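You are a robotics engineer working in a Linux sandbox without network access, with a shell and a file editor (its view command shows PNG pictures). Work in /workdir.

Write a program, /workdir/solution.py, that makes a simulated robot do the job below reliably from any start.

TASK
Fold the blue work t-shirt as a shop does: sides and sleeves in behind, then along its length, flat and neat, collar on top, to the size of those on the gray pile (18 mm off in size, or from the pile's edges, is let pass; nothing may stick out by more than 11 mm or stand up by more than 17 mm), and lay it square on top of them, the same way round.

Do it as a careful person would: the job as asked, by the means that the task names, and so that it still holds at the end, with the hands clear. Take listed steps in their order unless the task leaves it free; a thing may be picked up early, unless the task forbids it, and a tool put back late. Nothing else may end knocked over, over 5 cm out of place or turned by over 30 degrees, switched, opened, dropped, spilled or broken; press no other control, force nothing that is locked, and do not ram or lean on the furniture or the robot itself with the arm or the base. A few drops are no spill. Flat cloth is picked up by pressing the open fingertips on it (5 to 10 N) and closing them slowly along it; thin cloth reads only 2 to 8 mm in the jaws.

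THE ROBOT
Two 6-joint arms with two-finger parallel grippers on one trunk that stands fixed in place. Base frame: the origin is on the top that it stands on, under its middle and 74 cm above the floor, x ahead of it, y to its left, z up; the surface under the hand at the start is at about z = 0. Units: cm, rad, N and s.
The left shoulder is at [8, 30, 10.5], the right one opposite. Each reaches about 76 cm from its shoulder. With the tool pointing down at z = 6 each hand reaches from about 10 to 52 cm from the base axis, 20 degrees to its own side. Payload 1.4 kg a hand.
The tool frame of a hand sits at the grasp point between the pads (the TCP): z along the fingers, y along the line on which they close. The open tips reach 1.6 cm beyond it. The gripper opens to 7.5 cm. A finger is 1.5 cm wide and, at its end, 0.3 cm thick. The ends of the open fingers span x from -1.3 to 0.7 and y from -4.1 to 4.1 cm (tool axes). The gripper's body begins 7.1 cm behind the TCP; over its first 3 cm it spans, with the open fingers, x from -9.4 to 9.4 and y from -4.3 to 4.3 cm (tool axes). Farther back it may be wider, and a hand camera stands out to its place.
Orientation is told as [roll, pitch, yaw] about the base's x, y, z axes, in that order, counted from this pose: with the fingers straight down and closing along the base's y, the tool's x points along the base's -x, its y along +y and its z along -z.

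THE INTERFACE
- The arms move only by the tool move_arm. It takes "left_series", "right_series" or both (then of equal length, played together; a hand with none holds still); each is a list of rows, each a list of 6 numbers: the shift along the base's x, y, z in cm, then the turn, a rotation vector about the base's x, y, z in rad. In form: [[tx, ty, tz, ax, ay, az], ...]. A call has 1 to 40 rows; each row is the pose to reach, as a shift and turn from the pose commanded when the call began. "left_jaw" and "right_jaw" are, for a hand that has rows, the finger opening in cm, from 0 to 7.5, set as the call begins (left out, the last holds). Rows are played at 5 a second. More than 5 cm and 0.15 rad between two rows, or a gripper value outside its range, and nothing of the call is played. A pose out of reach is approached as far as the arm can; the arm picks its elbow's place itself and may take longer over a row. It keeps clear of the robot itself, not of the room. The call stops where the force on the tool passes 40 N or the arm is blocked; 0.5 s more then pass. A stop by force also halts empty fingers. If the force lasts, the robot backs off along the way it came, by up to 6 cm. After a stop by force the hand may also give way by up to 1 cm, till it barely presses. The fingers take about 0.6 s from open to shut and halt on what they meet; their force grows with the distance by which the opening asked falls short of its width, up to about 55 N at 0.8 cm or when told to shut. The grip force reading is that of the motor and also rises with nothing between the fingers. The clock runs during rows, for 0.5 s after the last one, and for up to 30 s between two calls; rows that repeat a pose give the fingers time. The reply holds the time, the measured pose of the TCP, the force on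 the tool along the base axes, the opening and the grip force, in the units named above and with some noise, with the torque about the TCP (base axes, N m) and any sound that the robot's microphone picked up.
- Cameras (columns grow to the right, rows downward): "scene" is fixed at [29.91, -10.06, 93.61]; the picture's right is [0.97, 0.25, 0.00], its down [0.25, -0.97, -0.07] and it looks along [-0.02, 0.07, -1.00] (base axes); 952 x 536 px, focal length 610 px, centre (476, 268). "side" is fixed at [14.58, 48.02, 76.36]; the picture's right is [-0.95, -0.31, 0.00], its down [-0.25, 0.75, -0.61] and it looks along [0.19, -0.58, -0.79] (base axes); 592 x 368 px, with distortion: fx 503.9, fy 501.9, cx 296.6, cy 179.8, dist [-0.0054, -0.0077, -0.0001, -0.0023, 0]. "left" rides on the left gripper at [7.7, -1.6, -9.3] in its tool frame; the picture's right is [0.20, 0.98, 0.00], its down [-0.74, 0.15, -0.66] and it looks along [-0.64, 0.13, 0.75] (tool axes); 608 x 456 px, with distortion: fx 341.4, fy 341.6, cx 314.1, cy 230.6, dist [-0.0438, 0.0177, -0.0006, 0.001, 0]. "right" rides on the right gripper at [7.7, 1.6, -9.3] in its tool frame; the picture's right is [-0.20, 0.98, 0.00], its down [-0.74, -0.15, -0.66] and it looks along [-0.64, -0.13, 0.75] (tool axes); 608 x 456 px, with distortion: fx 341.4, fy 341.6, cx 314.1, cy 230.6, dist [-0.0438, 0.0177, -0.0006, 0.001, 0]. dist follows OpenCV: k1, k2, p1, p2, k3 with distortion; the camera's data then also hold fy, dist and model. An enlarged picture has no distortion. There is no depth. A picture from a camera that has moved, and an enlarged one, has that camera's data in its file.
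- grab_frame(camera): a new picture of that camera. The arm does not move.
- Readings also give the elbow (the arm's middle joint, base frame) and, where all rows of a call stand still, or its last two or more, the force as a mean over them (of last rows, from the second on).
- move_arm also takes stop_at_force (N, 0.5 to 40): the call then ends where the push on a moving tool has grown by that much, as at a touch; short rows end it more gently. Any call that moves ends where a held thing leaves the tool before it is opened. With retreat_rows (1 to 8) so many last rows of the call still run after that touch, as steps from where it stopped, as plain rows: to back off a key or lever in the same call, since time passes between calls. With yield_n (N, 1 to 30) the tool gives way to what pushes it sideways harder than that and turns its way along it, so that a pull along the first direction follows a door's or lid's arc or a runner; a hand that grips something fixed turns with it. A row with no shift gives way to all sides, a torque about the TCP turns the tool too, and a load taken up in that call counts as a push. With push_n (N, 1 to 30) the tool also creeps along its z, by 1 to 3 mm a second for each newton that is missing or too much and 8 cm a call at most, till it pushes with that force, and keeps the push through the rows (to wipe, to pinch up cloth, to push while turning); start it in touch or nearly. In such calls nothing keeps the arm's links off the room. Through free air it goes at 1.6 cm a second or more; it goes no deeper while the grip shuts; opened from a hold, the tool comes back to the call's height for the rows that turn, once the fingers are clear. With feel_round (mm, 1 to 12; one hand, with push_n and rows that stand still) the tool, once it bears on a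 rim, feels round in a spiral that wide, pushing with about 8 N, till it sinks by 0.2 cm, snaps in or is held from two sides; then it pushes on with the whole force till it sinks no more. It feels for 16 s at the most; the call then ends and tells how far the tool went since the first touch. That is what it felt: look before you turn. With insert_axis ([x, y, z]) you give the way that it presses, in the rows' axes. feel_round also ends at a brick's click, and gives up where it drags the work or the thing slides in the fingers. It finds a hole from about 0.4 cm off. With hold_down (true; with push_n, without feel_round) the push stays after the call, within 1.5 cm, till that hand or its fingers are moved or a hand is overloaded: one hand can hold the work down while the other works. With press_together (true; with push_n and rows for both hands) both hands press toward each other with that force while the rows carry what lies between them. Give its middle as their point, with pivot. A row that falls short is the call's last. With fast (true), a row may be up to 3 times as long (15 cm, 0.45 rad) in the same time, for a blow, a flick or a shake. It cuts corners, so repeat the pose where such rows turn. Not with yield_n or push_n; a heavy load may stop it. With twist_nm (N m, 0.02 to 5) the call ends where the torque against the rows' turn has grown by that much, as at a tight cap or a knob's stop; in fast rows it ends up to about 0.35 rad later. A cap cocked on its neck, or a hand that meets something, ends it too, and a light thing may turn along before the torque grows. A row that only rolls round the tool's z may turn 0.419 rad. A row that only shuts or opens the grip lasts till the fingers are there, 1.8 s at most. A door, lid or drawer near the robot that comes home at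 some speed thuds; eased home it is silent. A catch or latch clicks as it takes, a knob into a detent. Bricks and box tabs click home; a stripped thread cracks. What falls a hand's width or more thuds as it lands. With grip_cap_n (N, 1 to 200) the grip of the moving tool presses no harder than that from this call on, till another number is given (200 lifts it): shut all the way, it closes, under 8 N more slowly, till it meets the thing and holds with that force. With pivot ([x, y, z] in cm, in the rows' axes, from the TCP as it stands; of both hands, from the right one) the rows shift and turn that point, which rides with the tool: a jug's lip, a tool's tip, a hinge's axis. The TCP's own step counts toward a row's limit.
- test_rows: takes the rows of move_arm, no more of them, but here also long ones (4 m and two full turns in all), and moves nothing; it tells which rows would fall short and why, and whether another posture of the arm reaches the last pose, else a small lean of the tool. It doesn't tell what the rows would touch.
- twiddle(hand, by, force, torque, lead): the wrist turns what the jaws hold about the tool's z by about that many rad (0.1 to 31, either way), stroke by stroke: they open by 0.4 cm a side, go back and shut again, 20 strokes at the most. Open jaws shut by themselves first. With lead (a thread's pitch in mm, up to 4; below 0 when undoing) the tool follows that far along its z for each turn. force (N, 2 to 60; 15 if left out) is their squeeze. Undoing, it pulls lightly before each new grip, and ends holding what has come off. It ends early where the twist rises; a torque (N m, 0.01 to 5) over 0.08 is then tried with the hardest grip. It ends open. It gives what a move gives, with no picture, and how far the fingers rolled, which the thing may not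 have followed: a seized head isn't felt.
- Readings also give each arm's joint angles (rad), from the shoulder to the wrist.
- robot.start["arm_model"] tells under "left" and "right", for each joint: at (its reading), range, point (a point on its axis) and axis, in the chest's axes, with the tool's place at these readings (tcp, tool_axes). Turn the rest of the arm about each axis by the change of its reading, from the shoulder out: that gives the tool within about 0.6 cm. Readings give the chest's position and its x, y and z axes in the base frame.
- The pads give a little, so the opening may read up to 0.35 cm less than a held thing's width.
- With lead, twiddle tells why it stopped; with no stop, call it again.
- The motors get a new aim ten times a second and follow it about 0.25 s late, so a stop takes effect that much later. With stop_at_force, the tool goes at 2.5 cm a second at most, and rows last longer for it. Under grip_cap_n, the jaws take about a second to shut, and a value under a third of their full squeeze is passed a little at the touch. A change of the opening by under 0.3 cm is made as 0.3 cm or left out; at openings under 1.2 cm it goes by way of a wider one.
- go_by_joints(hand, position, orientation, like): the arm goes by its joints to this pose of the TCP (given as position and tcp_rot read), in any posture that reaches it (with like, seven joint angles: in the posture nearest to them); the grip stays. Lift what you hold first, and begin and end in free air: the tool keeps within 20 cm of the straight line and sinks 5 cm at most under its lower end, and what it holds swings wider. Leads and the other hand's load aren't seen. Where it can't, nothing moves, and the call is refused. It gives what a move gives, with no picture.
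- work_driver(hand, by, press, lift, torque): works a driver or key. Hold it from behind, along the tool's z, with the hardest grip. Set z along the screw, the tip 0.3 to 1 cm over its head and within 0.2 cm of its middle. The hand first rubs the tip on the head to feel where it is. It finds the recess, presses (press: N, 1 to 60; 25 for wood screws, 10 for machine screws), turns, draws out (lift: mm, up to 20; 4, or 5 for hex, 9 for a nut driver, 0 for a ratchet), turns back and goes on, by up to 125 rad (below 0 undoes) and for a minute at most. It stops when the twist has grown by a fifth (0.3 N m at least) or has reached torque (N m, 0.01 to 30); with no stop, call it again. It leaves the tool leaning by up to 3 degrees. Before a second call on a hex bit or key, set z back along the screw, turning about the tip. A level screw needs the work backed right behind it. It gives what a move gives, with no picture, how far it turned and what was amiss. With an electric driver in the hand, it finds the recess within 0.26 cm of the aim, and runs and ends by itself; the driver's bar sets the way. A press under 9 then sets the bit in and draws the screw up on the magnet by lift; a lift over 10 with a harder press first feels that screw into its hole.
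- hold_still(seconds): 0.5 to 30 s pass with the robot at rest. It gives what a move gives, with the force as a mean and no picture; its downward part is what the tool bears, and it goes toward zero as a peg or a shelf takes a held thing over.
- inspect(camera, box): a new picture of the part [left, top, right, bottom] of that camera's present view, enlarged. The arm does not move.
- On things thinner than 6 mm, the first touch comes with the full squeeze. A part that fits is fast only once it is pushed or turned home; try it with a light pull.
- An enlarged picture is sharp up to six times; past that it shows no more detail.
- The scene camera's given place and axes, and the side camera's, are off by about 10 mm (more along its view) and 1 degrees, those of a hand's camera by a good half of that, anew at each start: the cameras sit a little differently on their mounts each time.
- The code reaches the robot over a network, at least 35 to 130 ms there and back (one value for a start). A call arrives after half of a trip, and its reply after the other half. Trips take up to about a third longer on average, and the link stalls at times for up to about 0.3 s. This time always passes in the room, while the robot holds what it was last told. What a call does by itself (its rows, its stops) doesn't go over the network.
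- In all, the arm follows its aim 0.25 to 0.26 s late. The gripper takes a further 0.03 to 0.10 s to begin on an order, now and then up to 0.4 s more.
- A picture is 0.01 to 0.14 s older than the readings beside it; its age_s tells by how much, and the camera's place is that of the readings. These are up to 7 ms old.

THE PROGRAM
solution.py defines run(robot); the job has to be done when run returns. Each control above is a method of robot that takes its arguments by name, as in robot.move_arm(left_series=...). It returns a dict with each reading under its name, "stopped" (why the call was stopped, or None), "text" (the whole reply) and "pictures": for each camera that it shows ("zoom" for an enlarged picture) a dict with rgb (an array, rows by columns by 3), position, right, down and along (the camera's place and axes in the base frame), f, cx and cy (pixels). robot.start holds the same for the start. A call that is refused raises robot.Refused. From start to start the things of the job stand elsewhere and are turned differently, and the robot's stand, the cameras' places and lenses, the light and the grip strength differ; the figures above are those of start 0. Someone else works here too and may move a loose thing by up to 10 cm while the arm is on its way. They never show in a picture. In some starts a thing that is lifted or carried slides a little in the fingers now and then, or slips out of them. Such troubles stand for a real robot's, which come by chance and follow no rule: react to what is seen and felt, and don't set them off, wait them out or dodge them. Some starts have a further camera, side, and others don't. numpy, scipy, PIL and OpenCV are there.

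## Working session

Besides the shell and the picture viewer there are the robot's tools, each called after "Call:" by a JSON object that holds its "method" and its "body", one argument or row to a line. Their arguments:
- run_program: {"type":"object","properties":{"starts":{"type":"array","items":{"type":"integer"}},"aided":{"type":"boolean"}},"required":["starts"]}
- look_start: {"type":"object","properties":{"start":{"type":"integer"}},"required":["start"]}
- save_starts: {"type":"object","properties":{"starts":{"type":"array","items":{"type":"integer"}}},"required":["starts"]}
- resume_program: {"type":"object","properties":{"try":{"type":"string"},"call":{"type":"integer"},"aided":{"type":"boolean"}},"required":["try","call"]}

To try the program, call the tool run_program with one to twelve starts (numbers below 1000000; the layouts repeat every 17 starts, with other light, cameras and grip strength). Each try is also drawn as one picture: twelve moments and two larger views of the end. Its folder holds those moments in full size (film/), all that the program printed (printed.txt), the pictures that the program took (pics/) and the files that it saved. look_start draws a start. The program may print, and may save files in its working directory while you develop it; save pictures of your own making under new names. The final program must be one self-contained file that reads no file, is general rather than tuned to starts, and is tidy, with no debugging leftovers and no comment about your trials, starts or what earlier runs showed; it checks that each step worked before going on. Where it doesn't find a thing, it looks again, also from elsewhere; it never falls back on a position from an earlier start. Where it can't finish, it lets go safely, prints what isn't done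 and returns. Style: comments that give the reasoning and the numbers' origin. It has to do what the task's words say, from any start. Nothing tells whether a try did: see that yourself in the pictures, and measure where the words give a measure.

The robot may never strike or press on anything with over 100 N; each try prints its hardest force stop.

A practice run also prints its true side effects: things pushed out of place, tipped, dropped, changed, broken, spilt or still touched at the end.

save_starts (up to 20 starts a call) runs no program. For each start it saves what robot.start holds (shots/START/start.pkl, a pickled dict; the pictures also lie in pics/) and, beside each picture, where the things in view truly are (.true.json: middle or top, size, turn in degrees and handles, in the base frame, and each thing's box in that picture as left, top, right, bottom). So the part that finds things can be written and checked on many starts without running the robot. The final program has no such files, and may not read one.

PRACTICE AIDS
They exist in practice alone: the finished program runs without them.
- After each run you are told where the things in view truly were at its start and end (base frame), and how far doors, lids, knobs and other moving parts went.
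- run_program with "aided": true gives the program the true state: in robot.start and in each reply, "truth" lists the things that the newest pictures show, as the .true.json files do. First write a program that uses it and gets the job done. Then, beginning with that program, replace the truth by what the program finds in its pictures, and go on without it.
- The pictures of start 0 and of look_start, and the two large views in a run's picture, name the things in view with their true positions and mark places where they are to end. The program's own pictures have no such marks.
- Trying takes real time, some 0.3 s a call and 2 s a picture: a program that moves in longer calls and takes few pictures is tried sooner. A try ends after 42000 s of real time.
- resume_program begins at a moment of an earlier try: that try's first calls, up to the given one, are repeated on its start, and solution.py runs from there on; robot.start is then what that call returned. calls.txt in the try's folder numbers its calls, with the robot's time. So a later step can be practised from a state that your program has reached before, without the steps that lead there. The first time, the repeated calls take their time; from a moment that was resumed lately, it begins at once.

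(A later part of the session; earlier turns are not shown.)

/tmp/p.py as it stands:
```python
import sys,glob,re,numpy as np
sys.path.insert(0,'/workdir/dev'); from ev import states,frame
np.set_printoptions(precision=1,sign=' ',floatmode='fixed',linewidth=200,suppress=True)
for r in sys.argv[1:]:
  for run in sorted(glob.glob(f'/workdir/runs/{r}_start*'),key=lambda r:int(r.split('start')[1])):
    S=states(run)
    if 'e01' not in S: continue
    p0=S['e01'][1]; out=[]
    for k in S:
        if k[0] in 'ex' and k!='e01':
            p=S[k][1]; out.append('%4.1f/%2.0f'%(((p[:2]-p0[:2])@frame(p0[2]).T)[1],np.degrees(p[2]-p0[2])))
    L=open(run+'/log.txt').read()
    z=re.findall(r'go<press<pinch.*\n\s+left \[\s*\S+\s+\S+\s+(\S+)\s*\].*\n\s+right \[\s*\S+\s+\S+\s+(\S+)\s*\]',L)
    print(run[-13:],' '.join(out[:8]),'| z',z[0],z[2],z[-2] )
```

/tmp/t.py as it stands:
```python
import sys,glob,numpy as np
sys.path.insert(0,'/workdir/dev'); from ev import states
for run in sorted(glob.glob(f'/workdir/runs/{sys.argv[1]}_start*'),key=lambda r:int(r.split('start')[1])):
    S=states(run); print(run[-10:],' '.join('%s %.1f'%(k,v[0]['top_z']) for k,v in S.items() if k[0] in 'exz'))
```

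```bash
cd /workdir; sed -n 271,532p src/5_job.py; ls runs | tail -5
```

```text
    slide(arms, [LEFT], PILE_Z, rows, 8)


def fetch_pile(arms, places):
    """Bring the pile beside the strip.  places holds its home, and gets each later pose added."""
    strip, _ = observe(arms, find_strip, "the narrowed shirt")
    target = beside(strip, places[0])
    for _ in range(6):
        ahead, aside, turn = places[-1] - target
        if abs(ahead) < 2 and -1.3 < aside < 2.5 and abs(turn) < rad(7):
            return
        if aside > 5:    # a wider swing would take the hand so far out that it couldn't lean its tips in
            places.append(next_stop(places[-1], target, 1, swing=0.4)[0])
            push_pile(arms, places[-2], places[-1], 1)
        else:
            places.append(target)
            slide_pile(arms, places[-2], target)
        places[-1] = locate_pile(arms, places[-1])
    raise GiveUp("the pile doesn't come within reach of both hands")


# ---------------------------------------------------------------- the length

# The hands pinch this far from the strip's middle line: deep enough to hold both folded sides
# shut, and as near to each other as they can come when they lean outward by LEAN degrees.
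GRIP, LEAN = 4.3, 31
# Rows of: forward, up, apart, degrees of tilt.  Each half hangs 23.5 cm long, so at 27.5 cm the
# ends just reach the pile's top.  Drawing the hands a little apart keeps the cloth from sagging.
LIFT = np.array([[0, 0.5, 0, 0], [-2, 6, 0, 0], [-5.5, 13, 0.1, 5], [-9, 19, 0.2, 10], [-11, 25, 0.2, 16],
                 [-11.3, 27.5, 0.2, 16]])
LAY = np.array([[-16.9, 27.5, 0.2, 20], [-15, 26.4, 0.2, 18], [-9.8, 23.7, 0.2, 12], [-1.8, 15.4, 0.2, 5],
                [5, 9.1, 0.2, 0], [7.7, 7.1, 0.3, 0], [9.7, 6.3, 0.4, 0]])
LAY_AIM = np.array([0.3, -0.1, rad(1.5)])    # from the pile's pose; the farther arm gives more
FOLD_AT = 0.3            # below the lettering; this brings the hem level with the collar's points
FOLD_SKEW = rad(-1.5)    # from square; this brings the hem, which lands a little to the right, under the collar
COLLAR_X = -11.4         # the middle of a folded shirt's back edge
FLARE = np.array([-0.12, 10.3])    # the line of its left side as it is laid; the ends spread while they hang
NEAR_ENOUGH = 0.9        # half of what is let pass


def find_fold_line(view):
    """The pose of the strip's middle, where it is to be folded, or None.

    That is just below the lettering, which tells the weave's direction even where the strip lies
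    a little bent.
    """
    strip = find_strip(view)
    if strip is None:
        return None
    letters = lettering(view, strip, 0.8)
    line = moved(strip, [FOLD_AT - 0.6, 0, 0]) if letters is None else moved(letters, [FOLD_AT, 0, 0])
    off = sides_off(to_own(line, blue_outline(view, STRIP_Z)), [0, STRIP[:, 1].max()], -6, 6)
    return None if off is None else moved(line, [0, off[1], FOLD_SKEW])


def across_strip(pose, path):
    return [over(pose, [[on, GRIP + apart], [on, -GRIP - apart]], z, rad([-90, 90]), rad([tilt, -tilt]), rad(LEAN))
            for on, z, apart, tilt in path]


def follow(arms, pose, path):
    """Carry the fold along the path, slowly, since a swing lets the folded sides fall open."""
    rows = paced([arms.aim, *across_strip(pose, path)], 1.0, 0.12)
    stiffness = np.tile([3, 0.3, 0.6], (len(rows), 2, 1))
    stiffness[0], stiffness[-4:] = 1e4, 3
    arms.carry([], settle(rows, stiffness, arms.slack))


def lift_strip(arms):
    """Lift the strip by its middle until both halves hang free, above the height of the pile."""
    def plan(line):
        return plan_legs(arms, [paced(across_strip(line, LIFT), 2.8, 0.12)])

    for _ in range(3):
        (up,) = approach(arms, find_fold_line, "the narrowed shirt", plan, 7.5, STRIP_Z)
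        arms.pinch(BOTH, 7.5, 0.5, 8, 0.3)
        if arms.carry(BOTH, up):
            return
        arms.carry([], up[::-1])
        arms.let_go(4)
    raise GiveUp("the shirt slips from the fingers")


def laid_off(view, pile):
    """How far the shirt lies ahead of its place, to the left of it, and turned; None if it is hidden."""
    points = to_own(pile, folded_outline(view, pile))
    back = points[(points[:, 0] < -6) & (abs(points[:, 1]) < 7), 0]
    sides = sides_off(points, FLARE, -9, 5)    # the hands hide the rest
    return None if len(back) < 6 or sides is None else np.r_[back.mean() - COLLAR_X, sides[::-1]]


def lay_on_pile(arms, pile):
    """Let the hanging ends meet the pile's back edge, and lay both halves forward from there.

    The ends land as they hang.  So the shirt is looked at before the hands let go, and a miss is
    lifted and laid again.  The hands turn by half of what the sides are askew, as the fold turns too.
    """
    aim = moved(pile, LAY_AIM)
    follow(arms, aim, LAY)
    for _ in range(2):
        off = laid_off(arms.look("scene"), pile)
        if off is None or arms.widths().min() < EMPTY or max(abs(off[0]), abs(off[1:]) @ [1, 4]) < NEAR_ENOUGH:
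            break
        follow(arms, aim, LAY[::-1])
        off = np.clip(off, [-3, -3, -0.2], [3, 3, 0.2])
        aim = moved(aim, -off * [1, 1, 0.5])
        follow(arms, aim, LAY)
    arms.let_go(4)


# ---------------------------------------------------------------- flat and neat

# Where the open fingers pat the shirt down (x, y, degrees of yaw): along the fold, which the
# pinches leave standing, and along the sides, which the nudges raise.
FOLD_PATS = [(6, 8, -90), (6, -8, -90), (10, 4, 0), (10, -4, 0), (2.5, 8, -90), (2.5, -8, -90)]
SIDE_PATS = [(-4, 8, -90), (-4, -8, -90), (-1, 4, -90), (-1, -4, -90)]
NUDGES = np.array([-3, -6, -8.5, -11])    # where the sides are nudged in, along the half that has spread
NUDGE_Z = PILE_Z + 0.4                    # any lower, and the fingertips would drag the pile
SPRING = 1.3                              # by which a nudged side comes back out


def outline_on(arms, pile):
    """The outline of the shirt on the pile, in the pile's axes, from as many views as show it all round."""
    pieces = []

    def all_round(view):
        pieces.append(to_own(pile, folded_outline(view, pile)))
        points = np.vstack(pieces)
        return as_polygon(points) if len(np.unique(np.floor(heading(points) / rad(20)))) >= 16 else None

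    return observe(arms, all_round, "the shirt on the pile", pile)[0]


def edges_off(outline):
    """By how much the shirt's back, right, front and left edges stand out beyond the pile's."""
    return np.r_[-outline.min(0), outline.max(0)] - np.tile(HALF_SIZE, 2)


def overhang(outline):
    """By how much the left and the right side stand out beyond the pile's, at each of the NUDGES."""
    near = abs(outline[:, 0] - NUDGES[:, None]) < 1.8
    return np.where(near[..., None], outline[:, 1:] * [1, -1], 0).max(1) - HALF_SIZE[1]


def nudge_sides(arms, pile, out, depths):
    """Push in what stands out, between the shut hands and just above the pile, as one squares a stack.

    Across from it the other hand stays a little clear, unless that side stands out too.  The hands
    rise as they draw back, so that they take nothing along.
    """
    def astride(x, halves, rise=0):
        return over(pile, [[x, halves[LEFT]], [x, -halves[RIGHT]]], NUDGE_Z + rise, 0, rad([-4, 4]))

    wide = out > 0.2
    if not wide.any():
        return
    reaches = HALF_SIZE[1] + np.where(wide, -depths, np.maximum(out, -1) + 0.8)
    places, reaches, apart = NUDGES[wide.any(1)], reaches[wide.any(1)], np.array([14, 14])
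    way, legs = [], []
    for x, reach in zip(places, reaches):
        legs.append(paced([*way, astride(x, apart), astride(x, reach)], 1.0))
        way = [astride(x, reach), astride(x, reach + 0.7, 1.2), astride(x, apart, 1.2)]
    rows = settle(np.concatenate([*legs, paced(way, 1.0)]), [3, 3, 0.6], arms.slack)
    arms.travel(rows[0], **jaws(BOTH, 0))
    arms.carry([], rows)


def pat_flat(arms, pile, pats, firmly):
    """A firm pat presses the shirt 1 cm below its top, with 8 N; a light one only touches what stands up."""
    for x, y, yaw in pats:
        start = settle([left_over(pile, [x, y], 10, rad(yaw))], [3, 1e4, 0.3], arms.slack)[0]
        arms.travel(start, **jaws([LEFT], 7.5))
        arms.press([LEFT], *((5.2, 8) if firmly else (6.4, 0)))
        arms.play(arms.steer([arms.at_height([LEFT], 10)], 2.5))


def tidy(arms, places):
    """Square the sides and pat the shirt flat, and return its outline.  places ends with the pile's pose.

    A nudge raises the cloth and a firm pat spreads it, so they take turns.  A shirt that is still
    wider than the pile after three turns gets a fourth, with light pats.
    """
    first = outline = outline_on(arms, places[-1])
    depths = SPRING
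    for turn, pats in enumerate([[], FOLD_PATS, SIDE_PATS, SIDE_PATS[:2]]):
        out = overhang(outline)
        if turn == 1:    # what still stands out springs back farther
            depths = SPRING + np.clip(out, 0, 1)
        if turn == 3 and out.max(0).sum() < 0.4:
            break
        nudge_sides(arms, places[-1], out, depths)
        pat_flat(arms, places[-1], pats, firmly=turn < 3)
        outline = outline_on(arms, places[-1])
        # Cloth doesn't slide on cloth: if the shirt has moved as a whole, so has the pile.
        move, _ = match(first, outline, np.zeros(3), (3, 2, 1, 1, 0.7, 0.7), (3, 3, 0.2))
        if abs(move[1:]) @ [1, 8] > 0.9:
            places.append(moved(places[-1], move))
            outline = to_own(move, outline)
    return outline


# ---------------------------------------------------------------- the pile's way home

def put_back(arms, pile, home, outline):
    """Push the pile home; the outline of the shirt on top, if there is one, tells where it has got to."""
    def find(view, expected):
        return pile_near(view, expected) if outline is None else find_shape(view, outline, expected)

    for _ in range(4):
        goal, length = next_stop(pile, home, -1)
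        if length < 2:
            break
        push_pile(arms, pile, goal, -1)
        arms.park(height=13)
        pile = find(arms.look("scene"), goal)
        if pile is None:
            pile = find(look_from_above(arms, goal), goal)
        if pile is None:
            return False
    return np.linalg.norm(pile[:2] - home[:2]) < 5 and abs(wrap(pile[2] - home[2])) < rad(30)


# ---------------------------------------------------------------- the job

def fold_onto_pile(arms):
    """Fold the strip in half onto the pile.  Once the pile has been fetched it is put back in any case."""
    turn_strip(arms)
    places, outline = [locate_pile(arms)], None
    try:
        fetch_pile(arms, places)
        lift_strip(arms)
        # The hands hide part of the pile now, so this look only tells whether it has been moved.
        seen = pile_near(arms.look("scene"), places[-1])
        if seen is not None and np.linalg.norm(seen[:2] - places[-1][:2]) > 1.2:
            places.append(seen)
        lay_on_pile(arms, places[-1])
        outline = FOLDED    # until the shirt's own has been seen
        outline = tidy(arms, places)
    finally:
        if len(places) > 1 and not put_back(arms, places[-1], places[0], outline):
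            raise GiveUp("the pile isn't seen to be back in its place")
    if abs(edges_off(outline)).max() > 1.8:
        raise GiveUp("an edge of the shirt is %.1f cm off the pile's" % abs(edges_off(outline)).max())


def run(robot):
    arms = Arms(robot)
    to_do = "folding the shirt and laying it square on the pile"
    try:
        survey(arms)
        fold_side(arms, FAR, [])
        fold_side(arms, NEAR, [FAR])
        to_do = "folding the shirt along its length, square onto the pile"
        fold_onto_pile(arms)
        print("Done: the folded shirt lies on the pile.")
    except (GiveUp, robot.Refused) as reason:
        print("Not done: %s (%s)." % (to_do, reason))
    try:
        arms.set_jaws(BOTH, 5)
        arms.park(height=14)
    except (GiveUp, robot.Refused) as reason:
        print("The hands are open but not parked (%s)." % reason)
045_start1014
045_start1017
045_start1018
045_start1019
045_start145
```

Call:
{"method": "run_program", "body": {
  "starts": [1014,1006,1013,1020,1021,1022,1023,1024,1025,1026,1030,1031],
  "aided": true
}}

```text
start 1014: the program ran to its end; ended at 289 s after 142 calls; force stops 0; side effects: none; picture: runs/046_start1014/film.png
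truly, at the start (base frame, cm): blue work t-shirt middle [34.0, -11.0, 0.2], its own corners (two of the hem, then the upper outer ends) [[42.9, 19.5, 0.2], [8.4, 7.8, 0.3], [12.1, -31.8, 0.3], [64.0, -14.2, 0.3]], the middle of its top edge [41.2, -32.2, 0.2], 100% lying open; folded gray t-shirt middle [45.2, 38.1, 3.1], turned 90.0 degrees; folded gray t-shirt middle [44.3, 37.7, 1.0], turned 87.0 degrees; white wash tub middle [7.0, -56.0, 3.5], turned 90.0 degrees
truly, at the end (base frame, cm): blue work t-shirt middle [46.3, 36.6, 5.3], its own corners (two of the hem, then the upper outer ends) [[34.6, 34.4, 4.8], [35.6, 43.9, 4.7], [39.8, 33.1, 5.4], [43.0, 40.4, 5.5]], the middle of its top edge [34.2, 36.7, 4.7], 26% lying open; white wash tub middle [7.0, -56.0, 3.5], turned 90.0 degrees; folded gray t-shirt middle [45.3, 36.8, 3.1], turned 87.0 degrees; folded gray t-shirt middle [44.4, 36.9, 1.0], turned 86.0 degrees
Done: the folded shirt lies on the pile.

start 1006: the program ran to its end; ended at 345 s after 157 calls; force stops 0; side effects: none; picture: runs/046_start1006/film.png
truly, at the start (base frame, cm): blue work t-shirt middle [34.2, -31.6, 0.2], its own corners (two of the hem, then the upper outer ends) [[46.8, -2.5, 0.2], [11.1, -9.9, 0.3], [9.9, -49.6, 0.3], [63.6, -38.4, 0.3]], the middle of its top edge [38.7, -53.5, 0.2], 100% lying open; folded gray t-shirt middle [42.9, 24.5, 3.1], turned 76.0 degrees; folded gray t-shirt middle [42.0, 24.6, 1.0], turned 73.0 degrees
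truly, at the end (base frame, cm): blue work t-shirt middle [44.6, 23.2, 5.2], its own corners (two of the hem, then the upper outer ends) [[30.2, 18.7, 4.5], [33.4, 34.3, 4.3], [39.8, 19.9, 5.5], [40.7, 29.5, 4.8]], the middle of its top edge [33.2, 24.8, 4.9], 28% lying open; white wash tub middle [7.0, -76.0, 3.5], turned 90.0 degrees
Done: the folded shirt lies on the pile.

start 1013: the program ran to its end; ended at 402 s after 180 calls; force stops 0; side effects: none; picture: runs/046_start1013/film.png
truly, at the start (base frame, cm): blue work t-shirt middle [37.6, -11.6, 0.2], its own corners (two of the hem, then the upper outer ends) [[50.2, 17.5, 0.2], [14.5, 10.2, 0.3], [13.3, -29.5, 0.3], [67.0, -18.5, 0.3]], the middle of its top edge [42.1, -33.5, 0.2], 100% lying open; folded gray t-shirt middle [36.2, 38.5, 3.1], turned 68.0 degrees; folded gray t-shirt middle [35.1, 38.1, 1.0], turned 65.0 degrees
truly, at the end (base frame, cm): blue work t-shirt middle [37.0, 38.0, 5.2], its own corners (two of the hem, then the upper outer ends) [[22.1, 35.4, 4.5], [27.6, 48.3, 4.3], [28.9, 39.7, 4.7], [33.5, 43.5, 5.1]], the middle of its top edge [26.4, 41.2, 4.9], 28% lying open; white wash tub middle [7.0, -61.0, 3.5], turned 90.0 degrees; folded gray t-shirt middle [36.7, 37.1, 3.1], turned 67.0 degrees; folded gray t-shirt middle [36.0, 37.8, 1.0], turned 67.0 degrees
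Done: the folded shirt lies on the pile.

start 1020: the program ran to its end; ended at 361 s after 166 calls; force stops 0; side effects: none; picture: runs/046_start1020/film.png
truly, at the start (base frame, cm): blue work t-shirt middle [35.4, -9.2, 0.2], its own corners (two of the hem, then the upper outer ends) [[45.9, 20.8, 0.2], [10.8, 10.8, 0.3], [12.5, -28.9, 0.3], [65.3, -13.8, 0.3]], the middle of its top edge [41.6, -30.7, 0.2], 100% lying open; folded gray t-shirt middle [43.9, 37.5, 3.1], turned 80.0 degrees; folded gray t-shirt middle [43.0, 37.9, 1.0], turned 78.0 degrees; white wash tub middle [7.0, -56.0, 3.5], turned 90.0 degrees
truly, at the end (base frame, cm): blue work t-shirt middle [45.8, 37.1, 5.2], its own corners (two of the hem, then the upper outer ends) [[32.1, 33.2, 4.9], [32.8, 42.7, 4.5], [40.9, 32.9, 5.6], [41.1, 40.9, 4.9]], the middle of its top edge [34.6, 36.3, 4.8], 28% lying open; white wash tub middle [7.0, -56.0, 3.5], turned 90.0 degrees; folded gray t-shirt middle [44.5, 35.9, 3.1], turned 84.0 degrees; folded gray t-shirt middle [43.8, 36.9, 1.0], turned 83.0 degrees
Done: the folded shirt lies on the pile.

start 1021: the program ran to its end; ended at 377 s after 165 calls; force stops 0; side effects: none; picture: runs/046_start1021/film.png
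truly, at the start (base frame, cm): blue work t-shirt middle [33.9, -8.8, 0.2], its own corners (two of the hem, then the upper outer ends) [[42.9, 21.7, 0.2], [8.3, 10.0, 0.3], [11.9, -29.5, 0.3], [63.9, -12.0, 0.3]], the middle of its top edge [41.0, -30.0, 0.2], 100% lying open; folded gray t-shirt middle [43.7, 41.5, 3.1], turned 109.0 degrees; folded gray t-shirt middle [42.8, 40.2, 1.0], turned 106.0 degrees; white wash tub middle [7.0, -56.0, 3.5], turned 90.0 degrees
truly, at the end (base frame, cm): blue work t-shirt middle [43.6, 41.8, 5.2], its own corners (two of the hem, then the upper outer ends) [[34.3, 32.2, 4.3], [30.1, 41.5, 4.6], [38.8, 36.5, 5.1], [38.8, 42.9, 5.6]], the middle of its top edge [32.2, 39.0, 4.7], 28% lying open; white wash tub middle [7.0, -56.0, 3.5], turned 90.0 degrees; folded gray t-shirt middle [43.3, 41.2, 3.1], turned 107.0 degrees; folded gray t-shirt middle [42.3, 40.3, 1.0], turned 106.0 degrees
Done: the folded shirt lies on the pile.

start 1022: the program ran to its end; ended at 354 s after 165 calls; force stops 0; side effects: none; picture: runs/046_start1022/film.png
truly, at the start (base frame, cm): blue work t-shirt middle [38.2, -10.4, 0.2], its own corners (two of the hem, then the upper outer ends) [[52.4, 18.0, 0.2], [16.4, 12.6, 0.3], [13.0, -27.0, 0.3], [67.2, -18.9, 0.3]], the middle of its top edge [41.5, -32.5, 0.2], 100% lying open; folded gray t-shirt middle [48.3, 37.5, 3.1], turned 97.0 degrees; folded gray t-shirt middle [47.1, 36.5, 1.0], turned 94.0 degrees; white wash tub middle [7.0, -56.0, 3.5], turned 90.0 degrees
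truly, at the end (base frame, cm): blue work t-shirt middle [48.5, 36.0, 5.2], its own corners (two of the hem, then the upper outer ends) [[36.9, 29.0, 4.5], [35.4, 43.2, 4.7], [41.5, 33.6, 4.8], [42.6, 39.4, 4.6]], the middle of its top edge [36.9, 34.6, 4.8], 27% lying open; white wash tub middle [7.0, -56.0, 3.5], turned 90.0 degrees; folded gray t-shirt middle [48.1, 35.5, 3.1], turned 97.0 degrees; folded gray t-shirt middle [46.7, 35.1, 1.0], turned 96.0 degrees
Done: the folded shirt lies on the pile.

start 1023: the program ran to its end; ended at 326 s after 151 calls; force stops 0; side effects: none; picture: runs/046_start1023/film.png
truly, at the start (base frame, cm): blue work t-shirt middle [34.2, -31.6, 0.2], its own corners (two of the hem, then the upper outer ends) [[46.8, -2.5, 0.2], [11.1, -9.9, 0.3], [9.9, -49.6, 0.3], [63.6, -38.4, 0.3]], the middle of its top edge [38.7, -53.5, 0.2], 100% lying open; folded gray t-shirt middle [42.9, 24.5, 3.1], turned 76.0 degrees; folded gray t-shirt middle [42.0, 24.6, 1.0], turned 73.0 degrees
truly, at the end (base frame, cm): blue work t-shirt middle [44.6, 22.0, 5.2], its own corners (two of the hem, then the upper outer ends) [[30.5, 20.5, 4.6], [34.3, 31.9, 5.0], [38.0, 20.9, 5.3], [41.0, 27.0, 4.7]], the middle of its top edge [33.7, 24.4, 4.9], 28% lying open; white wash tub middle [7.0, -76.0, 3.5], turned 90.0 degrees
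Done: the folded shirt lies on the pile.

start 1024: the program ran to its end; ended at 316 s after 148 calls; force stops 0; side effects: none; picture: runs/046_start1024/film.png
truly, at the start (base frame, cm): blue work t-shirt middle [36.7, -12.1, 0.2], its own corners (two of the hem, then the upper outer ends) [[48.0, 17.6, 0.2], [12.6, 8.6, 0.3], [13.3, -31.1, 0.3], [66.4, -17.6, 0.3]], the middle of its top edge [42.3, -33.8, 0.2], 100% lying open; folded gray t-shirt middle [45.8, 37.7, 3.1], turned 83.0 degrees; folded gray t-shirt middle [44.9, 38.1, 1.0], turned 80.0 degrees; white wash tub middle [7.0, -56.0, 3.5], turned 90.0 degrees
truly, at the end (base frame, cm): blue work t-shirt middle [46.3, 36.7, 5.3], its own corners (two of the hem, then the upper outer ends) [[31.4, 31.7, 3.6], [37.3, 45.6, 4.7], [39.1, 34.1, 5.5], [43.6, 41.4, 5.5]], the middle of its top edge [35.2, 37.0, 5.3], 26% lying open; white wash tub middle [7.0, -56.0, 3.5], turned 90.0 degrees; folded gray t-shirt middle [46.2, 36.2, 3.1], turned 82.0 degrees; folded gray t-shirt middle [45.5, 37.3, 1.0], turned 80.0 degrees
Done: the folded shirt lies on the pile.

start 1025: the program ran to its end; ended at 340 s after 159 calls; force stops 0; side effects: none; picture: runs/046_start1025/film.png
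truly, at the start (base frame, cm): blue work t-shirt middle [35.9, -9.4, 0.2], its own corners (two of the hem, then the upper outer ends) [[46.1, 20.7, 0.2], [11.1, 10.5, 0.3], [13.0, -29.2, 0.2], [65.7, -13.9, 0.3]], the middle of its top edge [42.1, -30.9, 0.2], 100% lying open; folded gray t-shirt middle [41.1, 38.7, 3.1], turned 102.0 degrees; folded gray t-shirt middle [40.0, 37.4, 1.0], turned 99.0 degrees; white wash tub middle [7.0, -56.0, 3.5], turned 90.0 degrees
truly, at the end (base frame, cm): blue work t-shirt middle [43.1, 38.8, 5.2], its own corners (two of the hem, then the upper outer ends) [[32.4, 30.4, 4.7], [28.0, 42.6, 4.7], [39.5, 32.8, 5.6], [37.6, 41.8, 4.9]], the middle of its top edge [32.1, 35.3, 4.9], 28% lying open; white wash tub middle [7.0, -56.0, 3.5], turned 90.0 degrees; folded gray t-shirt middle [42.6, 38.5, 3.1], turned 106.0 degrees; folded gray t-shirt middle [41.6, 37.8, 1.0], turned 106.0 degrees
Done: the folded shirt lies on the pile.

start 1026: the program ran to its end; ended at 266 s after 141 calls; force stops 0; side effects: none; picture: runs/046_start1026/film.png
truly, at the start (base frame, cm): blue work t-shirt middle [36.0, -31.0, 0.2], its own corners (two of the hem, then the upper outer ends) [[50.5, -2.8, 0.2], [14.4, -7.8, 0.3], [10.6, -47.3, 0.3], [64.9, -39.8, 0.3]], the middle of its top edge [39.1, -53.2, 0.2], 100% lying open; folded gray t-shirt middle [37.7, 22.2, 3.1], turned 69.0 degrees; folded gray t-shirt middle [36.7, 21.9, 1.0], turned 66.0 degrees
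truly, at the end (base frame, cm): blue work t-shirt middle [39.9, 21.7, 5.4], its own corners (two of the hem, then the upper outer ends) [[26.9, 21.9, 4.6], [30.8, 29.3, 4.6], [32.6, 22.5, 4.7], [37.9, 26.5, 5.0]], the middle of its top edge [28.8, 24.8, 4.5], 26% lying open; white wash tub middle [7.0, -76.0, 3.5], turned 90.0 degrees; folded gray t-shirt middle [38.7, 22.1, 3.1], turned 70.0 degrees; folded gray t-shirt middle [37.7, 22.4, 1.0], turned 69.0 degrees
Done: the folded shirt lies on the pile.

start 1030: the program ran to its end; ended at 360 s after 168 calls; force stops 0; side effects: none; picture: runs/046_start1030/film.png
truly, at the start (base frame, cm): blue work t-shirt middle [37.6, -11.6, 0.2], its own corners (two of the hem, then the upper outer ends) [[50.2, 17.5, 0.2], [14.5, 10.2, 0.3], [13.3, -29.5, 0.3], [67.0, -18.5, 0.3]], the middle of its top edge [42.1, -33.5, 0.2], 100% lying open; folded gray t-shirt middle [36.2, 38.5, 3.1], turned 68.0 degrees; folded gray t-shirt middle [35.1, 38.1, 1.0], turned 65.0 degrees
truly, at the end (base frame, cm): blue work t-shirt middle [36.5, 38.7, 5.3], its own corners (two of the hem, then the upper outer ends) [[22.0, 36.7, 5.3], [26.6, 47.5, 4.3], [27.8, 40.7, 4.8], [33.7, 44.3, 5.1]], the middle of its top edge [25.5, 41.7, 4.6], 27% lying open; white wash tub middle [7.0, -61.0, 3.5], turned 90.0 degrees; folded gray t-shirt middle [36.3, 38.5, 3.1], turned 69.0 degrees; folded gray t-shirt middle [35.9, 39.2, 1.0], turned 68.0 degrees
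Done: the folded shirt lies on the pile.

start 1031: the program ran to its end; ended at 349 s after 162 calls; force stops 0; side effects: none; picture: runs/046_start1031/film.png
truly, at the start (base frame, cm): blue work t-shirt middle [34.0, -11.0, 0.2], its own corners (two of the hem, then the upper outer ends) [[42.9, 19.5, 0.2], [8.4, 7.8, 0.3], [12.1, -31.8, 0.3], [64.0, -14.2, 0.3]], the middle of its top edge [41.2, -32.2, 0.2], 100% lying open; folded gray t-shirt middle [45.2, 38.1, 3.1], turned 90.0 degrees; folded gray t-shirt middle [44.3, 37.7, 1.0], turned 87.0 degrees; white wash tub middle [7.0, -56.0, 3.5], turned 90.0 degrees
truly, at the end (base frame, cm): blue work t-shirt middle [45.0, 36.3, 5.2], its own corners (two of the hem, then the upper outer ends) [[32.7, 29.9, 4.6], [33.3, 42.2, 4.4], [35.2, 36.2, 4.8], [40.4, 40.2, 5.1]], the middle of its top edge [33.5, 36.4, 4.6], 27% lying open; white wash tub middle [7.0, -56.0, 3.5], turned 90.0 degrees; folded gray t-shirt middle [45.2, 36.3, 3.1], turned 87.0 degrees; folded gray t-shirt middle [44.3, 37.0, 1.0], turned 87.0 degrees
Done: the folded shirt lies on the pile.
```

```bash
cd /workdir; timeout 200 python3 dev/shape.py 046 e01,e02,e03,e04,e05 e04 2>&1 | tail -40; timeout 100 python3 /tmp/t.py 046; timeout 100 python3 /tmp/p.py 046; timeout 100 python3 dev/hem.py 046; grep -h -c '!!' runs/046*/log.txt; grep '!!\|STANDARD' runs/046*/log.txt | cut -c1-220 | head -60
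```

```text
w8 w3 w-3 w-8 | L W | stick back right front left | top
gray [ 19.1  20.1  20.6  20.9  23.6  20.9   1.0   1.0   0.8   0.6]
e01 [ 17.9  19.2  21.3  22.2  24.5  22.4   1.3   1.3   1.5   1.3   8.3] sd [ 0.7  1.0  0.9  0.3]
e02 [ 18.0  19.1  20.4  20.8  24.4  21.2   1.2   1.1   1.5   1.0   8.3] sd [ 0.7  0.5  0.6  0.3]
e03 [ 18.2  19.4  21.1  21.5  24.6  21.9   1.3   1.2   1.5   1.1   7.6] sd [ 0.6  0.6  0.5  0.3]
1006 [ 19.2  20.7  22.1  22.4  25.4  22.7   1.3   1.3   1.8   0.6   7.5] 
1013 [ 18.1  19.6  20.8  22.1  24.5  22.5   1.2   1.3   1.7   1.3   7.4] 
1014 [ 17.9  18.4  20.2  20.6  24.9  20.8   1.4   1.2   1.8   0.9   7.4] 
1020 [ 18.8  20.2  21.6  20.9  24.6  22.1   1.0   1.6   1.3   0.6   8.0] 
1021 [ 18.2  19.9  21.5  22.0  24.8  22.0   1.2   1.2   1.8   0.8   7.4] 
1022 [ 18.0  19.3  21.4  22.0  24.4  22.4   1.2   1.5   1.6   1.1   7.3] 
1023 [ 19.6  20.4  21.8  21.2  24.6  22.0   1.2   1.4   1.2   0.8   7.3] 
1024 [ 17.9  19.1  20.8  21.7  25.4  21.7   1.7   1.2   1.3   1.1   7.3] 
1025 [ 18.4  19.5  20.9  21.9  24.9  21.9   1.2   1.2   1.6   1.1   7.2] 
1026 [ 17.5  18.9  20.7  21.4  24.1  21.6   1.4   1.1   1.2   1.5   7.2] 
1030 [ 17.9  19.5  20.5  21.9  24.2  22.1   1.4   1.2   0.9   1.5   7.4] 
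1031 [ 17.8  19.7  21.1  22.2  24.9  22.2   1.3   1.2   1.6   1.3   7.4] 
e04 [ 18.3  19.6  21.1  21.7  24.7  22.0   1.3   1.3   1.5   1.0   7.4] sd [ 0.6  0.5  0.5  0.2]
e05 [ 18.4  19.8  20.9  21.4  24.7  21.7   1.2   1.2   1.5   0.9   7.5] sd [ 0.6  0.4  0.4  0.2]
_start1006 e01 8.4 e02 8.4 e03 7.5 e04 7.5 e05 7.5 z01 7.5
_start1013 e01 8.0 e02 8.0 e03 7.5 e04 7.4 e05 7.4 z01 7.4
_start1014 e01 8.8 e02 8.8 e03 8.0 e04 7.4 z01 7.4
_start1020 e01 8.1 e02 8.1 e03 8.1 e04 8.0 e05 8.0 z01 8.0
_start1021 e01 8.0 e02 8.0 e03 7.4 e04 7.4 e05 7.5 z01 7.5
_start1022 e01 8.5 e02 8.5 e03 7.4 e04 7.3 e05 7.2 z01 7.3
_start1023 e01 8.0 e02 8.1 e03 7.6 e04 7.3 e05 7.6 z01 7.6
_start1024 e01 8.5 e02 8.6 e03 7.9 e04 7.3 z01 7.3
_start1025 e01 8.1 e02 8.1 e03 7.2 e04 7.2 e05 7.2 z01 7.2
_start1026 e01 8.1 e02 8.1 e03 7.7 e04 7.2 z01 7.2
_start1030 e01 8.4 e02 8.3 e03 7.9 e04 7.4 e05 7.5 z01 7.5
_start1031 e01 8.5 e02 8.5 e03 7.6 e04 7.4 e05 7.4 z01 7.4
046_start1006  0.0/ 0  0.0/ 0  0.0/ 0  0.0/ 0 | z ('0.3', '0.08') ('0.42', '0.08') ('0.51', '0.62')
046_start1013 -0.8/ 2 -0.8/ 2 -1.0/ 4 -1.1/ 4 | z ('0.22', '0.35') ('0.26', '0.29') ('0.95', '0.67')
046_start1014  0.0/ 0  0.0/ 0  0.1/ 0 | z ('0.48', '0.06') ('0.51', '0.01') ('1.1', '0.48')
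046_start1020  0.0/ 0  0.0/ 0 -0.1/ 0 -0.1/ 1 | z ('0.19', '0.32') ('0.26', '0.25') ('0.86', '0.7')
046_start1021 -0.1/ 0 -0.1/ 0 -0.2/ 0 -0.2/ 0 | z ('0.14', '0.06') ('0.22', '0.02') ('0.76', '0.53')
046_start1022  0.0/ 0  0.0/ 0  0.0/ 0  0.0/ 0 | z ('0.11', '-0.03') ('0.16', '-0.13') ('0.64', '0.52')
046_start1023  0.0/ 0  0.0/ 0  0.0/ 0  0.0/ 0 | z ('0.44', '0.06') ('0.49', '0.06') ('0.72', '0.48')
046_start1024  0.0/ 0  0.0/ 0  0.0/ 0 | z ('0.2', '-0.09') ('0.34', '-0.21') ('0.77', '0.57')
046_start1025  0.0/ 0  0.0/ 0  0.0/ 0  0.0/ 0 | z ('0.28', '0.09') ('0.35', '0.06') ('0.6', '0.6')
046_start1026  0.0/ 0  0.0/ 0  0.0/ 0 | z ('0.48', '0.09') ('0.5', '0.07') ('0.59', '0.51')
046_start1030  0.0/ 0  0.0/ 0  0.0/ 0  0.0/ 0 | z ('0.27', '0.31') ('0.26', '0.32') ('0.85', '0.72')
046_start1031  0.0/ 0  0.0/ 0  0.0/ 0  0.0/ 0 | z ('0.43', '0.04') ('0.49', '0.04') ('1.18', '0.56')
strip: hemL hemR neck | edges L at -20 0 22, R | lay: hemL hemR neck | L at -9 -4 8, R | W
006 [ 6.2 -2.7 -1.0  9.7  9.7 10.6  9.9  9.3 10.5] [ 8.4 -8.0 -0.7 11.3 11.4 11.5 11.8 11.6  8.0 23.2]
013 [ 2.5 -0.6  1.0  9.5  9.2  8.5 10.3  8.0  9.7] [ 7.5 -7.3  0.0 11.1 11.4  9.6 11.9 11.4  8.6 23.4]
014 [ 3.6 -0.8  0.4  9.8  9.6  9.6 10.8  8.5 10.0] [ 6.1 -3.0 -0.6  8.9  8.8  7.8 12.0 11.8  9.9 21.0]
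020 [ 2.1 -4.6 -0.6  9.7  9.5  9.9 10.0  8.9  9.9] [ 6.1 -3.9 -0.5 11.4 11.6 11.1  9.5 10.6  7.9 22.2]
021 [ 2.8 -2.5  0.1  9.6  9.7 10.0  9.7  9.0  9.9] [ 4.2 -6.4  1.1 11.6 11.6 10.6 10.2 10.1  8.0 22.1]
022 [ 3.4 -1.9 -0.3  9.6  9.2  9.6  nan  8.6 10.1] [11.5 -5.5  0.4 11.5 11.6  8.6 12.5 11.9  9.5 24.2]
023 [ 4.3 -1.8  0.1 10.0  9.4 10.3 10.4  9.0 10.1] [ 9.5 -5.4  0.1 11.7 11.6  9.9 11.0 11.2  9.7 23.1]
024 [ 2.9 -0.1 -0.2  9.9  9.1  9.1 10.1  8.8  9.3] [ 8.9 -6.3 -0.7 10.5 10.2  8.5 11.4 11.0  9.0 21.8]
025 [ 2.4 -3.1 -1.3  9.6  9.7  9.6 10.1  8.9 10.1] [ 7.8 -5.3 -0.2 12.1 11.7 10.1 10.2  9.9  8.1 22.3]
026 [ 0.7 -1.5  0.4  9.6  9.2  9.0  9.9  8.7  9.2] [ 4.3 -3.9 -1.2 10.6 10.4  8.3 10.4 10.4  9.0 21.0]
030 [ 2.3 -2.2 -0.4  9.6  9.4  9.2 10.2  8.1  9.9] [ 4.9 -7.2 -1.2 11.7 11.0  9.2 11.3 11.2  8.7 23.3]
031 [ 1.1 -1.3  0.2  9.5  9.1  8.8  9.9  8.1  9.5] [ 5.6 -7.6 -0.8 11.2 10.6  7.5 12.3 12.1 10.2 23.5]
[ 2.9 -1.9 -0.1  9.7  9.4  9.5 10.1  8.7  9.9  7.1 -5.8 -0.4 11.1 11.0  9.4 11.2 11.1  8.9 22.6]
[ 1.4  1.2  0.6  0.1  0.2  0.6  0.3  0.4  0.4  2.2  1.5  0.7  0.8  0.8  1.2  0.9  0.7  0.8  1.0]
[[ 0.6  0.2 -0.3  0.6  0.0  0.3  0.3  0.4  0.3]
 [-0.2 -0.2  0.1  0.3  0.2  0.1  0.5  0.2 -0.1]
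 [ 0.2 -0.1  0.1  0.1  0.4  0.3 -0.2  0.3  0.3]
 [-0.0 -0.6 -0.5 -0.2  0.2  0.2 -0.6  0.2  0.3]
 [ 0.3  0.7  0.4 -0.0 -0.3 -0.3  0.4 -0.5  0.0]
 [ 0.2 -0.1 -0.1 -0.3 -0.1 -0.0 -0.2 -0.3  0.3]]
0
0
0
0
0
0
0
0
0
0
3
0
runs/046_start1006/log.txt:STANDARD e05 TRACKED []
runs/046_start1013/log.txt:STANDARD e05 TRACKED [array([38.66, 13.42, -2.25])]
runs/046_start1014/log.txt:STANDARD e04 TRACKED []
runs/046_start1020/log.txt:STANDARD e05 TRACKED []
runs/046_start1021/log.txt:STANDARD e05 TRACKED []
runs/046_start1022/log.txt:STANDARD e05 TRACKED []
runs/046_start1023/log.txt:STANDARD e05 TRACKED []
runs/046_start1024/log.txt:STANDARD e04 TRACKED []
runs/046_start1025/log.txt:STANDARD e05 TRACKED []
runs/046_start1026/log.txt:STANDARD e04 TRACKED []
runs/046_start1030/log.txt:!! RESYNC [0, 1]
runs/046_start1030/log.txt:     !! TEXT ["right: row 1 (row 1: the arm can't take that pose from this posture; short by 0.0 cm and 0.052 rad)"]
runs/046_start1030/log.txt:!! RESYNC [1]
runs/046_start1030/log.txt:STANDARD e05 TRACKED []
runs/046_start1031/log.txt:STANDARD e05 TRACKED []
```

```bash
cd /workdir; cat dev/shape.py dev/hem.py dev/ev.py dev/crop2.py /tmp/t.py; ls runs/046_start1024 runs/046_start1024/pics | head -150
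```

```text
# shape.py RUN tag,tag : half widths along the length, trimmed-box stick-out, top, per stage (true pile frame)
exec(open('/workdir/dev/off.py').read())
sys.path.insert(0,'/workdir/dev'); from ev import states
np.set_printoptions(precision=1,sign=' ',floatmode='fixed')
def raster(P,s=20):
    m=np.zeros((36*s,36*s),np.uint8); cv2.fillPoly(m,[np.round((P[:,::-1]+18)*s).astype(np.int32)],1); return np.argwhere(m)/s-18
def measures(P):
    Q=raster(P); w=[np.ptp(Q[abs(Q[:,0]-x)<.5,1]) for x in (8,3,-3,-8)]
    q=np.percentile(Q,[2,98],axis=0); so=np.r_[q[0]-Q.min(0),Q.max(0)-q[1]]
    return np.r_[w,np.ptp(Q,axis=0),so]
if __name__=='__main__':
    print('w8 w3 w-3 w-8 | L W | stick back right front left | top'); print('gray',measures(FOLDED))
    runs=sorted(glob.glob(f'/workdir/runs/{sys.argv[1]}_start*'),key=lambda r:int(r.split('start')[1])); show=sys.argv[3].split(',') if len(sys.argv)>3 else []
    for tag in sys.argv[2].split(','):
        R=[];C=[]
        for run in runs:
            S=states(run); v=view2(run,tag,'scene')
            if tag not in S or v is None: continue
            t,up,lo=S[tag]; P=as_polygon(to_own(up,folded_outline(v,up))); R.append(np.r_[measures(P),t['top_z']]); c=re.search(r"'code': '(\w*)'",open(run+'/log.txt').read()); C.append(c[1] if c else '')
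            if tag in show: print('%4s'%run.split('start')[1],R[-1],C[-1])
        R=np.array(R); print(tag,R.mean(0),'sd',R.std(0)[[0,3,5,10]])
        if len(set(C))>1 and tag in show:
            X=np.array([[int(k) for k in c] for c in C],float); B=np.linalg.lstsq(np.c_[X,np.ones(len(X))],R,rcond=None)[0]
            for i in range(X.shape[1]): print('  f%d'%i,B[i])
# hem.py RUN... : hem corners and edges across the strip, before the lift and on the pile
exec(open('/workdir/dev/off.py').read())
sys.path.insert(0,'/workdir/dev'); from ev import states
np.set_printoptions(precision=1,sign=' ',floatmode='fixed'); R=[]
print('strip: hemL hemR neck | edges L at -20 0 22, R | lay: hemL hemR neck | L at -9 -4 8, R | W')
for r in sys.argv[1:]:
  for run in sorted(glob.glob(f'/workdir/runs/{r}_start*'),key=lambda r:int(r.split('start')[1])):
    S=states(run)
    if 'e01' not in S: continue
    v=view2(run,'g01','scene'); t=S['g01'][0]; p=find_strip(v); P=to_own(p,blue_outline(v,.6))
    def edge(P,x,s):
        q=P[(abs(P[:,0]-x)<1.5)&(P[:,1]*s>6),1]*s; return q.max() if len(q) else np.nan
    O=to_own(p,np.array(t['own_corners'])[:2,:2])[::-1,1]; n=to_own(p,t['neck'][:2])[1]
    a=np.r_[O,n,[edge(P,x,s) for s in (1,-1) for x in (-20,0,22)]]
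    t,up,lo=S['e01']; v=view2(run,'e01','scene'); P=to_own(up,folded_outline(v,up)); O=to_own(up,np.array(t['own_corners'])[:2,:2])[::-1,1]; n=to_own(up,t['neck'][:2])[1]
    b=np.r_[O,n,[edge(P,x,s) for s in (1,-1) for x in (-9,-4,8)],np.ptp(P[:,1])]; R.append(np.r_[a,b])
    if r==sys.argv[-1]: print(run[-3:],a,b)
R=np.array(R); print(np.nanmean(R,0),np.nanstd(R,0),sep='\n'); np.save('/tmp/hem.npy',R)
ok=np.isfinite(R).all(1); print(np.round(np.corrcoef(R[ok].T)[[9,10,11,12,15,18],:9],1))
# ev.py RUN [tag] : blue against the true pile
import re,sys,glob,json,numpy as np
np.set_printoptions(suppress=True,precision=1,linewidth=220,sign=' ',floatmode='fixed')
def frame(a): return np.array([[np.cos(a),np.sin(a)],[-np.sin(a),np.cos(a)]])
def states(run):
    up=lo=None;out={};last=None
    for l in open(run+'/log.txt'):
        m=re.match(r'  TRUTH (\w+) \d+ (.*)',l)
        if m: last=m[1]; out[last]=[json.loads(m[2]),up,lo]
        m=re.match(r'  PILE (\w+) (\[.*\]) (.*)',l)
        if m:
            c=json.loads(m[2]); p=np.r_[c[:2],np.radians(float(m[3]))]
            if c[2]>2: up=p
            else: lo=p
            if m[1]==last: out[last][1:]=up,lo
    return out
if __name__=='__main__':
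  for run in sorted(glob.glob(f'/workdir/runs/{sys.argv[1]}_start*'),key=lambda r:int(r.split('start')[1])):
    S=states(run)
    for tag in S:
        if not re.match(sys.argv[2] if len(sys.argv)>2 else 'z01',tag): continue
        t,up,lo=S[tag]; F=frame(up[2]); C=(np.array(t['corners'])[:,:2]-up[:2])@F.T; O=(np.array(t['own_corners'])[:2,:2]-up[:2])@F.T; n=(np.array(t['neck'][:2])-up[:2])@F.T
        C=C[np.lexsort((-np.sign(C[:,1]),np.sign(C[:,0])))]; M=np.sign(C); L=C-C.mean(0); a=np.degrees(np.arctan2((M[:,0]*L[:,1]-M[:,1]*L[:,0]).sum(),(M*L).sum()))
        h=[s for s in S.values() if s[1] is not None and s[2] is not None][0]
        print('%3s'%run.split('start')[1],tag,'sh',C[0],C[1],'fold',C[2],C[3],'neck',n,'hem',O[:,0],'c',(np.array(t['centre'][:2])-up[:2])@F.T,'a %4.1f'%a,'top',t['top_z'],'| home %.1f %.1f %3.0f'%(np.linalg.norm(up[:2]-h[1][:2]),np.linalg.norm(lo[:2]-h[2][:2]),np.degrees(up[2]-h[1][2])),'lo',(lo[:2]-up[:2])@F.T,'%.0f'%np.degrees(lo[2]-up[2]))
# crop2.py out cols RUN:n,n:tag,tag  - rectified in the true pile's frame, with its box
exec(open('/workdir/dev/off.py').read())
sys.path.insert(0,'/workdir/dev'); from ev import states
def crop(run,tag,cam='scene',h=15,s=14):
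    v=view2(run,tag,cam); S=states('/workdir/runs/'+run)
    if v is None: return np.zeros((2*h*s,2*h*s,3),np.uint8)
    k=max([t for t in S if t[0]==tag[0] and t<=tag] or [list(S)[-1]]); t,up,lo=S[k]; g=np.arange(-h,h,1/s); X,Y=np.meshgrid(-g,-g,indexing='ij'); P=to_base(up,np.stack([X,Y],-1))
    q=pix(v,P.reshape(-1,2),5.5).reshape(len(g),len(g),2).astype(np.float32); im=cv2.remap((255*(v.rgb[...,::-1]/255.)**.6).astype(np.uint8),q[...,0],q[...,1],cv2.INTER_CUBIC)
    cv2.rectangle(im,(int((h-10.75)*s),int((h-12.2)*s)),(int((h+10.75)*s),int((h+12.2)*s)),(0,255,0),1)
    cv2.putText(im,f'{run} {tag} {t["top_z"]}',(3,14),0,.5,(0,0,255),1); return im
if __name__=='__main__':
    sheet([crop(f'{r}_start{n}',*t.split('_')) for a in sys.argv[3:] for r,ns,ts in [a.split(':')] for n in ns.split(',') for t in ts.split(',')],int(sys.argv[2]),min(420,1800//int(sys.argv[2])),sys.argv[1])
import sys,glob,numpy as np
sys.path.insert(0,'/workdir/dev'); from ev import states
for run in sorted(glob.glob(f'/workdir/runs/{sys.argv[1]}_start*'),key=lambda r:int(r.split('start')[1])):
    S=states(run); print(run[-10:],' '.join('%s %.1f'%(k,v[0]['top_z']) for k,v in S.items() if k[0] in 'exz'))
runs/046_start1024:
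a01_scene.jpg
a01_scene.json
a02_scene.jpg
a02_scene.json
a03_scene.jpg
a03_scene.json
b01_scene.jpg
b01_scene.json
b02_scene.jpg
b02_scene.json
b03_scene.jpg
b03_scene.json
c01_scene.jpg
c01_scene.json
c02_scene.jpg
c02_scene.json
c03_scene.jpg
c03_scene.json
c04_scene.jpg
c04_scene.json
c05_scene.jpg
c05_scene.json
calls.txt
e01_scene.jpg
e01_scene.json
e02_scene.jpg
e02_scene.json
e03_scene.jpg
e03_scene.json
e04_scene.jpg
e04_scene.json
f01_scene.jpg
f01_scene.json
f02_scene.jpg
f02_scene.json
f03_scene.jpg
f03_scene.json
film
film.png
g01_scene.jpg
g01_scene.json
g02_scene.jpg
g02_scene.json
g03_scene.jpg
g03_scene.json
h01_scene.jpg
h01_scene.json
log.txt
pics
printed.txt
q01_scene.jpg
q01_scene.json
q02_scene.jpg
q02_scene.json
q03_scene.jpg
q03_scene.json
s01_scene.jpg
s01_scene.json
s02_left.jpg
s02_left.json
s02_right.jpg
s02_right.json
s02_scene.jpg
s02_scene.json
s03_left.jpg
s03_left.json
s03_right.jpg
s03_right.json
s03_scene.jpg
s03_scene.json
solution.py
x00_side.jpg
x00_side.json
z01_scene.jpg
z01_scene.json
z01_side.jpg
z01_side.json

runs/046_start1024/pics:
000_left.json
000_left.png
000_right.json
000_right.png
000_scene.json
000_scene.png
000_side.json
000_side.png
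002_scene.json
002_scene.png
004_left.json
004_left.png
005_right.json
005_right.png
006_scene.json
006_scene.png
008_left.json
008_left.png
009_right.json
009_right.png
010_scene.json
010_scene.png
012_scene.json
012_scene.png
014_scene.json
014_scene.png
025_scene.json
025_scene.png
027_scene.json
027_scene.png
029_scene.json
029_scene.png
040_scene.json
040_scene.png
042_scene.json
042_scene.png
044_scene.json
044_scene.png
052_scene.json
052_scene.png
055_scene.json
055_scene.png
063_scene.json
063_scene.png
065_scene.json
065_scene.png
070_scene.json
070_scene.png
075_scene.json
075_scene.png
077_scene.json
077_scene.png
079_scene.json
079_scene.png
085_scene.json
085_scene.png
089_scene.json
089_scene.png
090_scene.json
090_scene.png
095_scene.json
095_scene.png
100_scene.json
100_scene.png
130_scene.json
130_scene.png
152_scene.json
152_scene.png
153_side.json
153_side.png
```

```bash
cd /workdir; timeout 200 python3 dev/ev.py 046 z01; timeout 200 python3 dev/crop2.py /tmp/m.png 4 046:1006,1013,1014,1020,1021,1022,1023,1024,1025,1026,1030,1031:e04
```

```text
1006 z01 sh [-9.3 20.3] [-9.7 -1.6] fold [ 13.5  17.9] [12.4 -0.5] neck [-9.4  8.9] hem [-11.6 -10.3] c [ 2.2  8.7] a -1.9 top 7.5 | home 9.8 9.3   7 lo [-0.9  0.5] -2
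1013 z01 sh [-11.1  10.9] [-11.4 -10.7] fold [ 10.7   9.8] [12.0 -6.4] neck [-11.1  -0.3] hem [-12.8 -12.8] c [-0.1  0.9] a  2.8 top 7.4 | home 1.5 0.9  -1 lo [-0.9  0.4] 0
1014 z01 sh [-10.6   9.6] [ -9.1 -10.7] fold [ 11.9   8.2] [11.7 -8.4] neck [-11.1  -0.7] hem [-10.6 -10.1] c [ 1.0 -0.1] a  1.6 top 7.4 | home 1.3 0.8  -3 lo [-0.9  0.1] -1
1020 z01 sh [-10.7  11.9] [-10.8  -9.4] fold [ 11.0  11.3] [12.1 -7.0] neck [-9.9 -0.6] hem [-12.0 -12.3] c [ 1.2  1.3] a  1.9 top 8.0 | home 1.7 1.3   4 lo [-0.8  0.9] -1
1021 z01 sh [-9.6 11.8] [-10.2  -9.3] fold [ 11.6   9.7] [11.9 -7.8] neck [-11.3   1.1] hem [-11.2 -12.5] c [ 0.5  0.5] a -0.6 top 7.5 | home 0.5 0.5  -2 lo [-1.2 -0.6] -1
1022 z01 sh [-11.7   9.2] [ -9.5 -10.9] fold [ 11.7   8.2] [11.6 -8.5] neck [-11.2   0.5] hem [-11.9 -11.7] c [ 0.5  0.4] a  2.5 top 7.3 | home 2.0 1.5   0 lo [-1.4 -0.2] -1
1023 z01 sh [-7.6 19.0] [-10.8  -1.1] fold [ 15.3  15.2] [12.2 -3.3] neck [-8.4  8.5] hem [-11.1  -8.7] c [ 2.7  7.5] a -8.3 top 7.6 | home 9.8 9.4   7 lo [-1.0  0.4] -2
1024 z01 sh [-9.8 11.0] [-13.0 -10.3] fold [ 11.2   9.1] [10.2 -8.3] neck [-11.0  -0.7] hem [-14.0 -10.1] c [ 0.0  0.5] a -2.8 top 7.3 | home 1.6 1.0  -1 lo [-0.8  1.0] -2
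1025 z01 sh [-11.9  10.9] [-10.6 -10.1] fold [ 11.1   9.5] [12.0 -8.3] neck [-11.0  -0.2] hem [-12.0 -12.9] c [ 0.6  0.2] a  1.7 top 7.2 | home 1.5 1.6   4 lo [-1.2 -0.4] 0
1026 z01 sh [-8.9 10.7] [ -9.9 -10.0] fold [ 11.8   8.1] [12.5 -8.7] neck [-10.2  -0.8] hem [-11.0  -9.9] c [ 1.3  0.0] a -1.1 top 7.2 | home 1.0 1.1   1 lo [-1.0 -0.1] -1
1030 z01 sh [-9.9 11.2] [-10.9 -10.7] fold [ 11.0   8.9] [11.8 -8.3] neck [-11.2  -0.9] hem [-12.7 -12.3] c [ 0.1  0.3] a -0.1 top 7.5 | home 0.1 1.4   1 lo [-0.6  0.5] -1
1031 z01 sh [-10.4  11.8] [-11.4 -10.4] fold [ 11.1   6.9] [11.7 -8.3] neck [-11.7  -0.5] hem [-12.1 -12.2] c [-0.2 -0.0] a -2.2 top 7.4 | home 1.8 0.7  -3 lo [-0.9  0.7] 0
```

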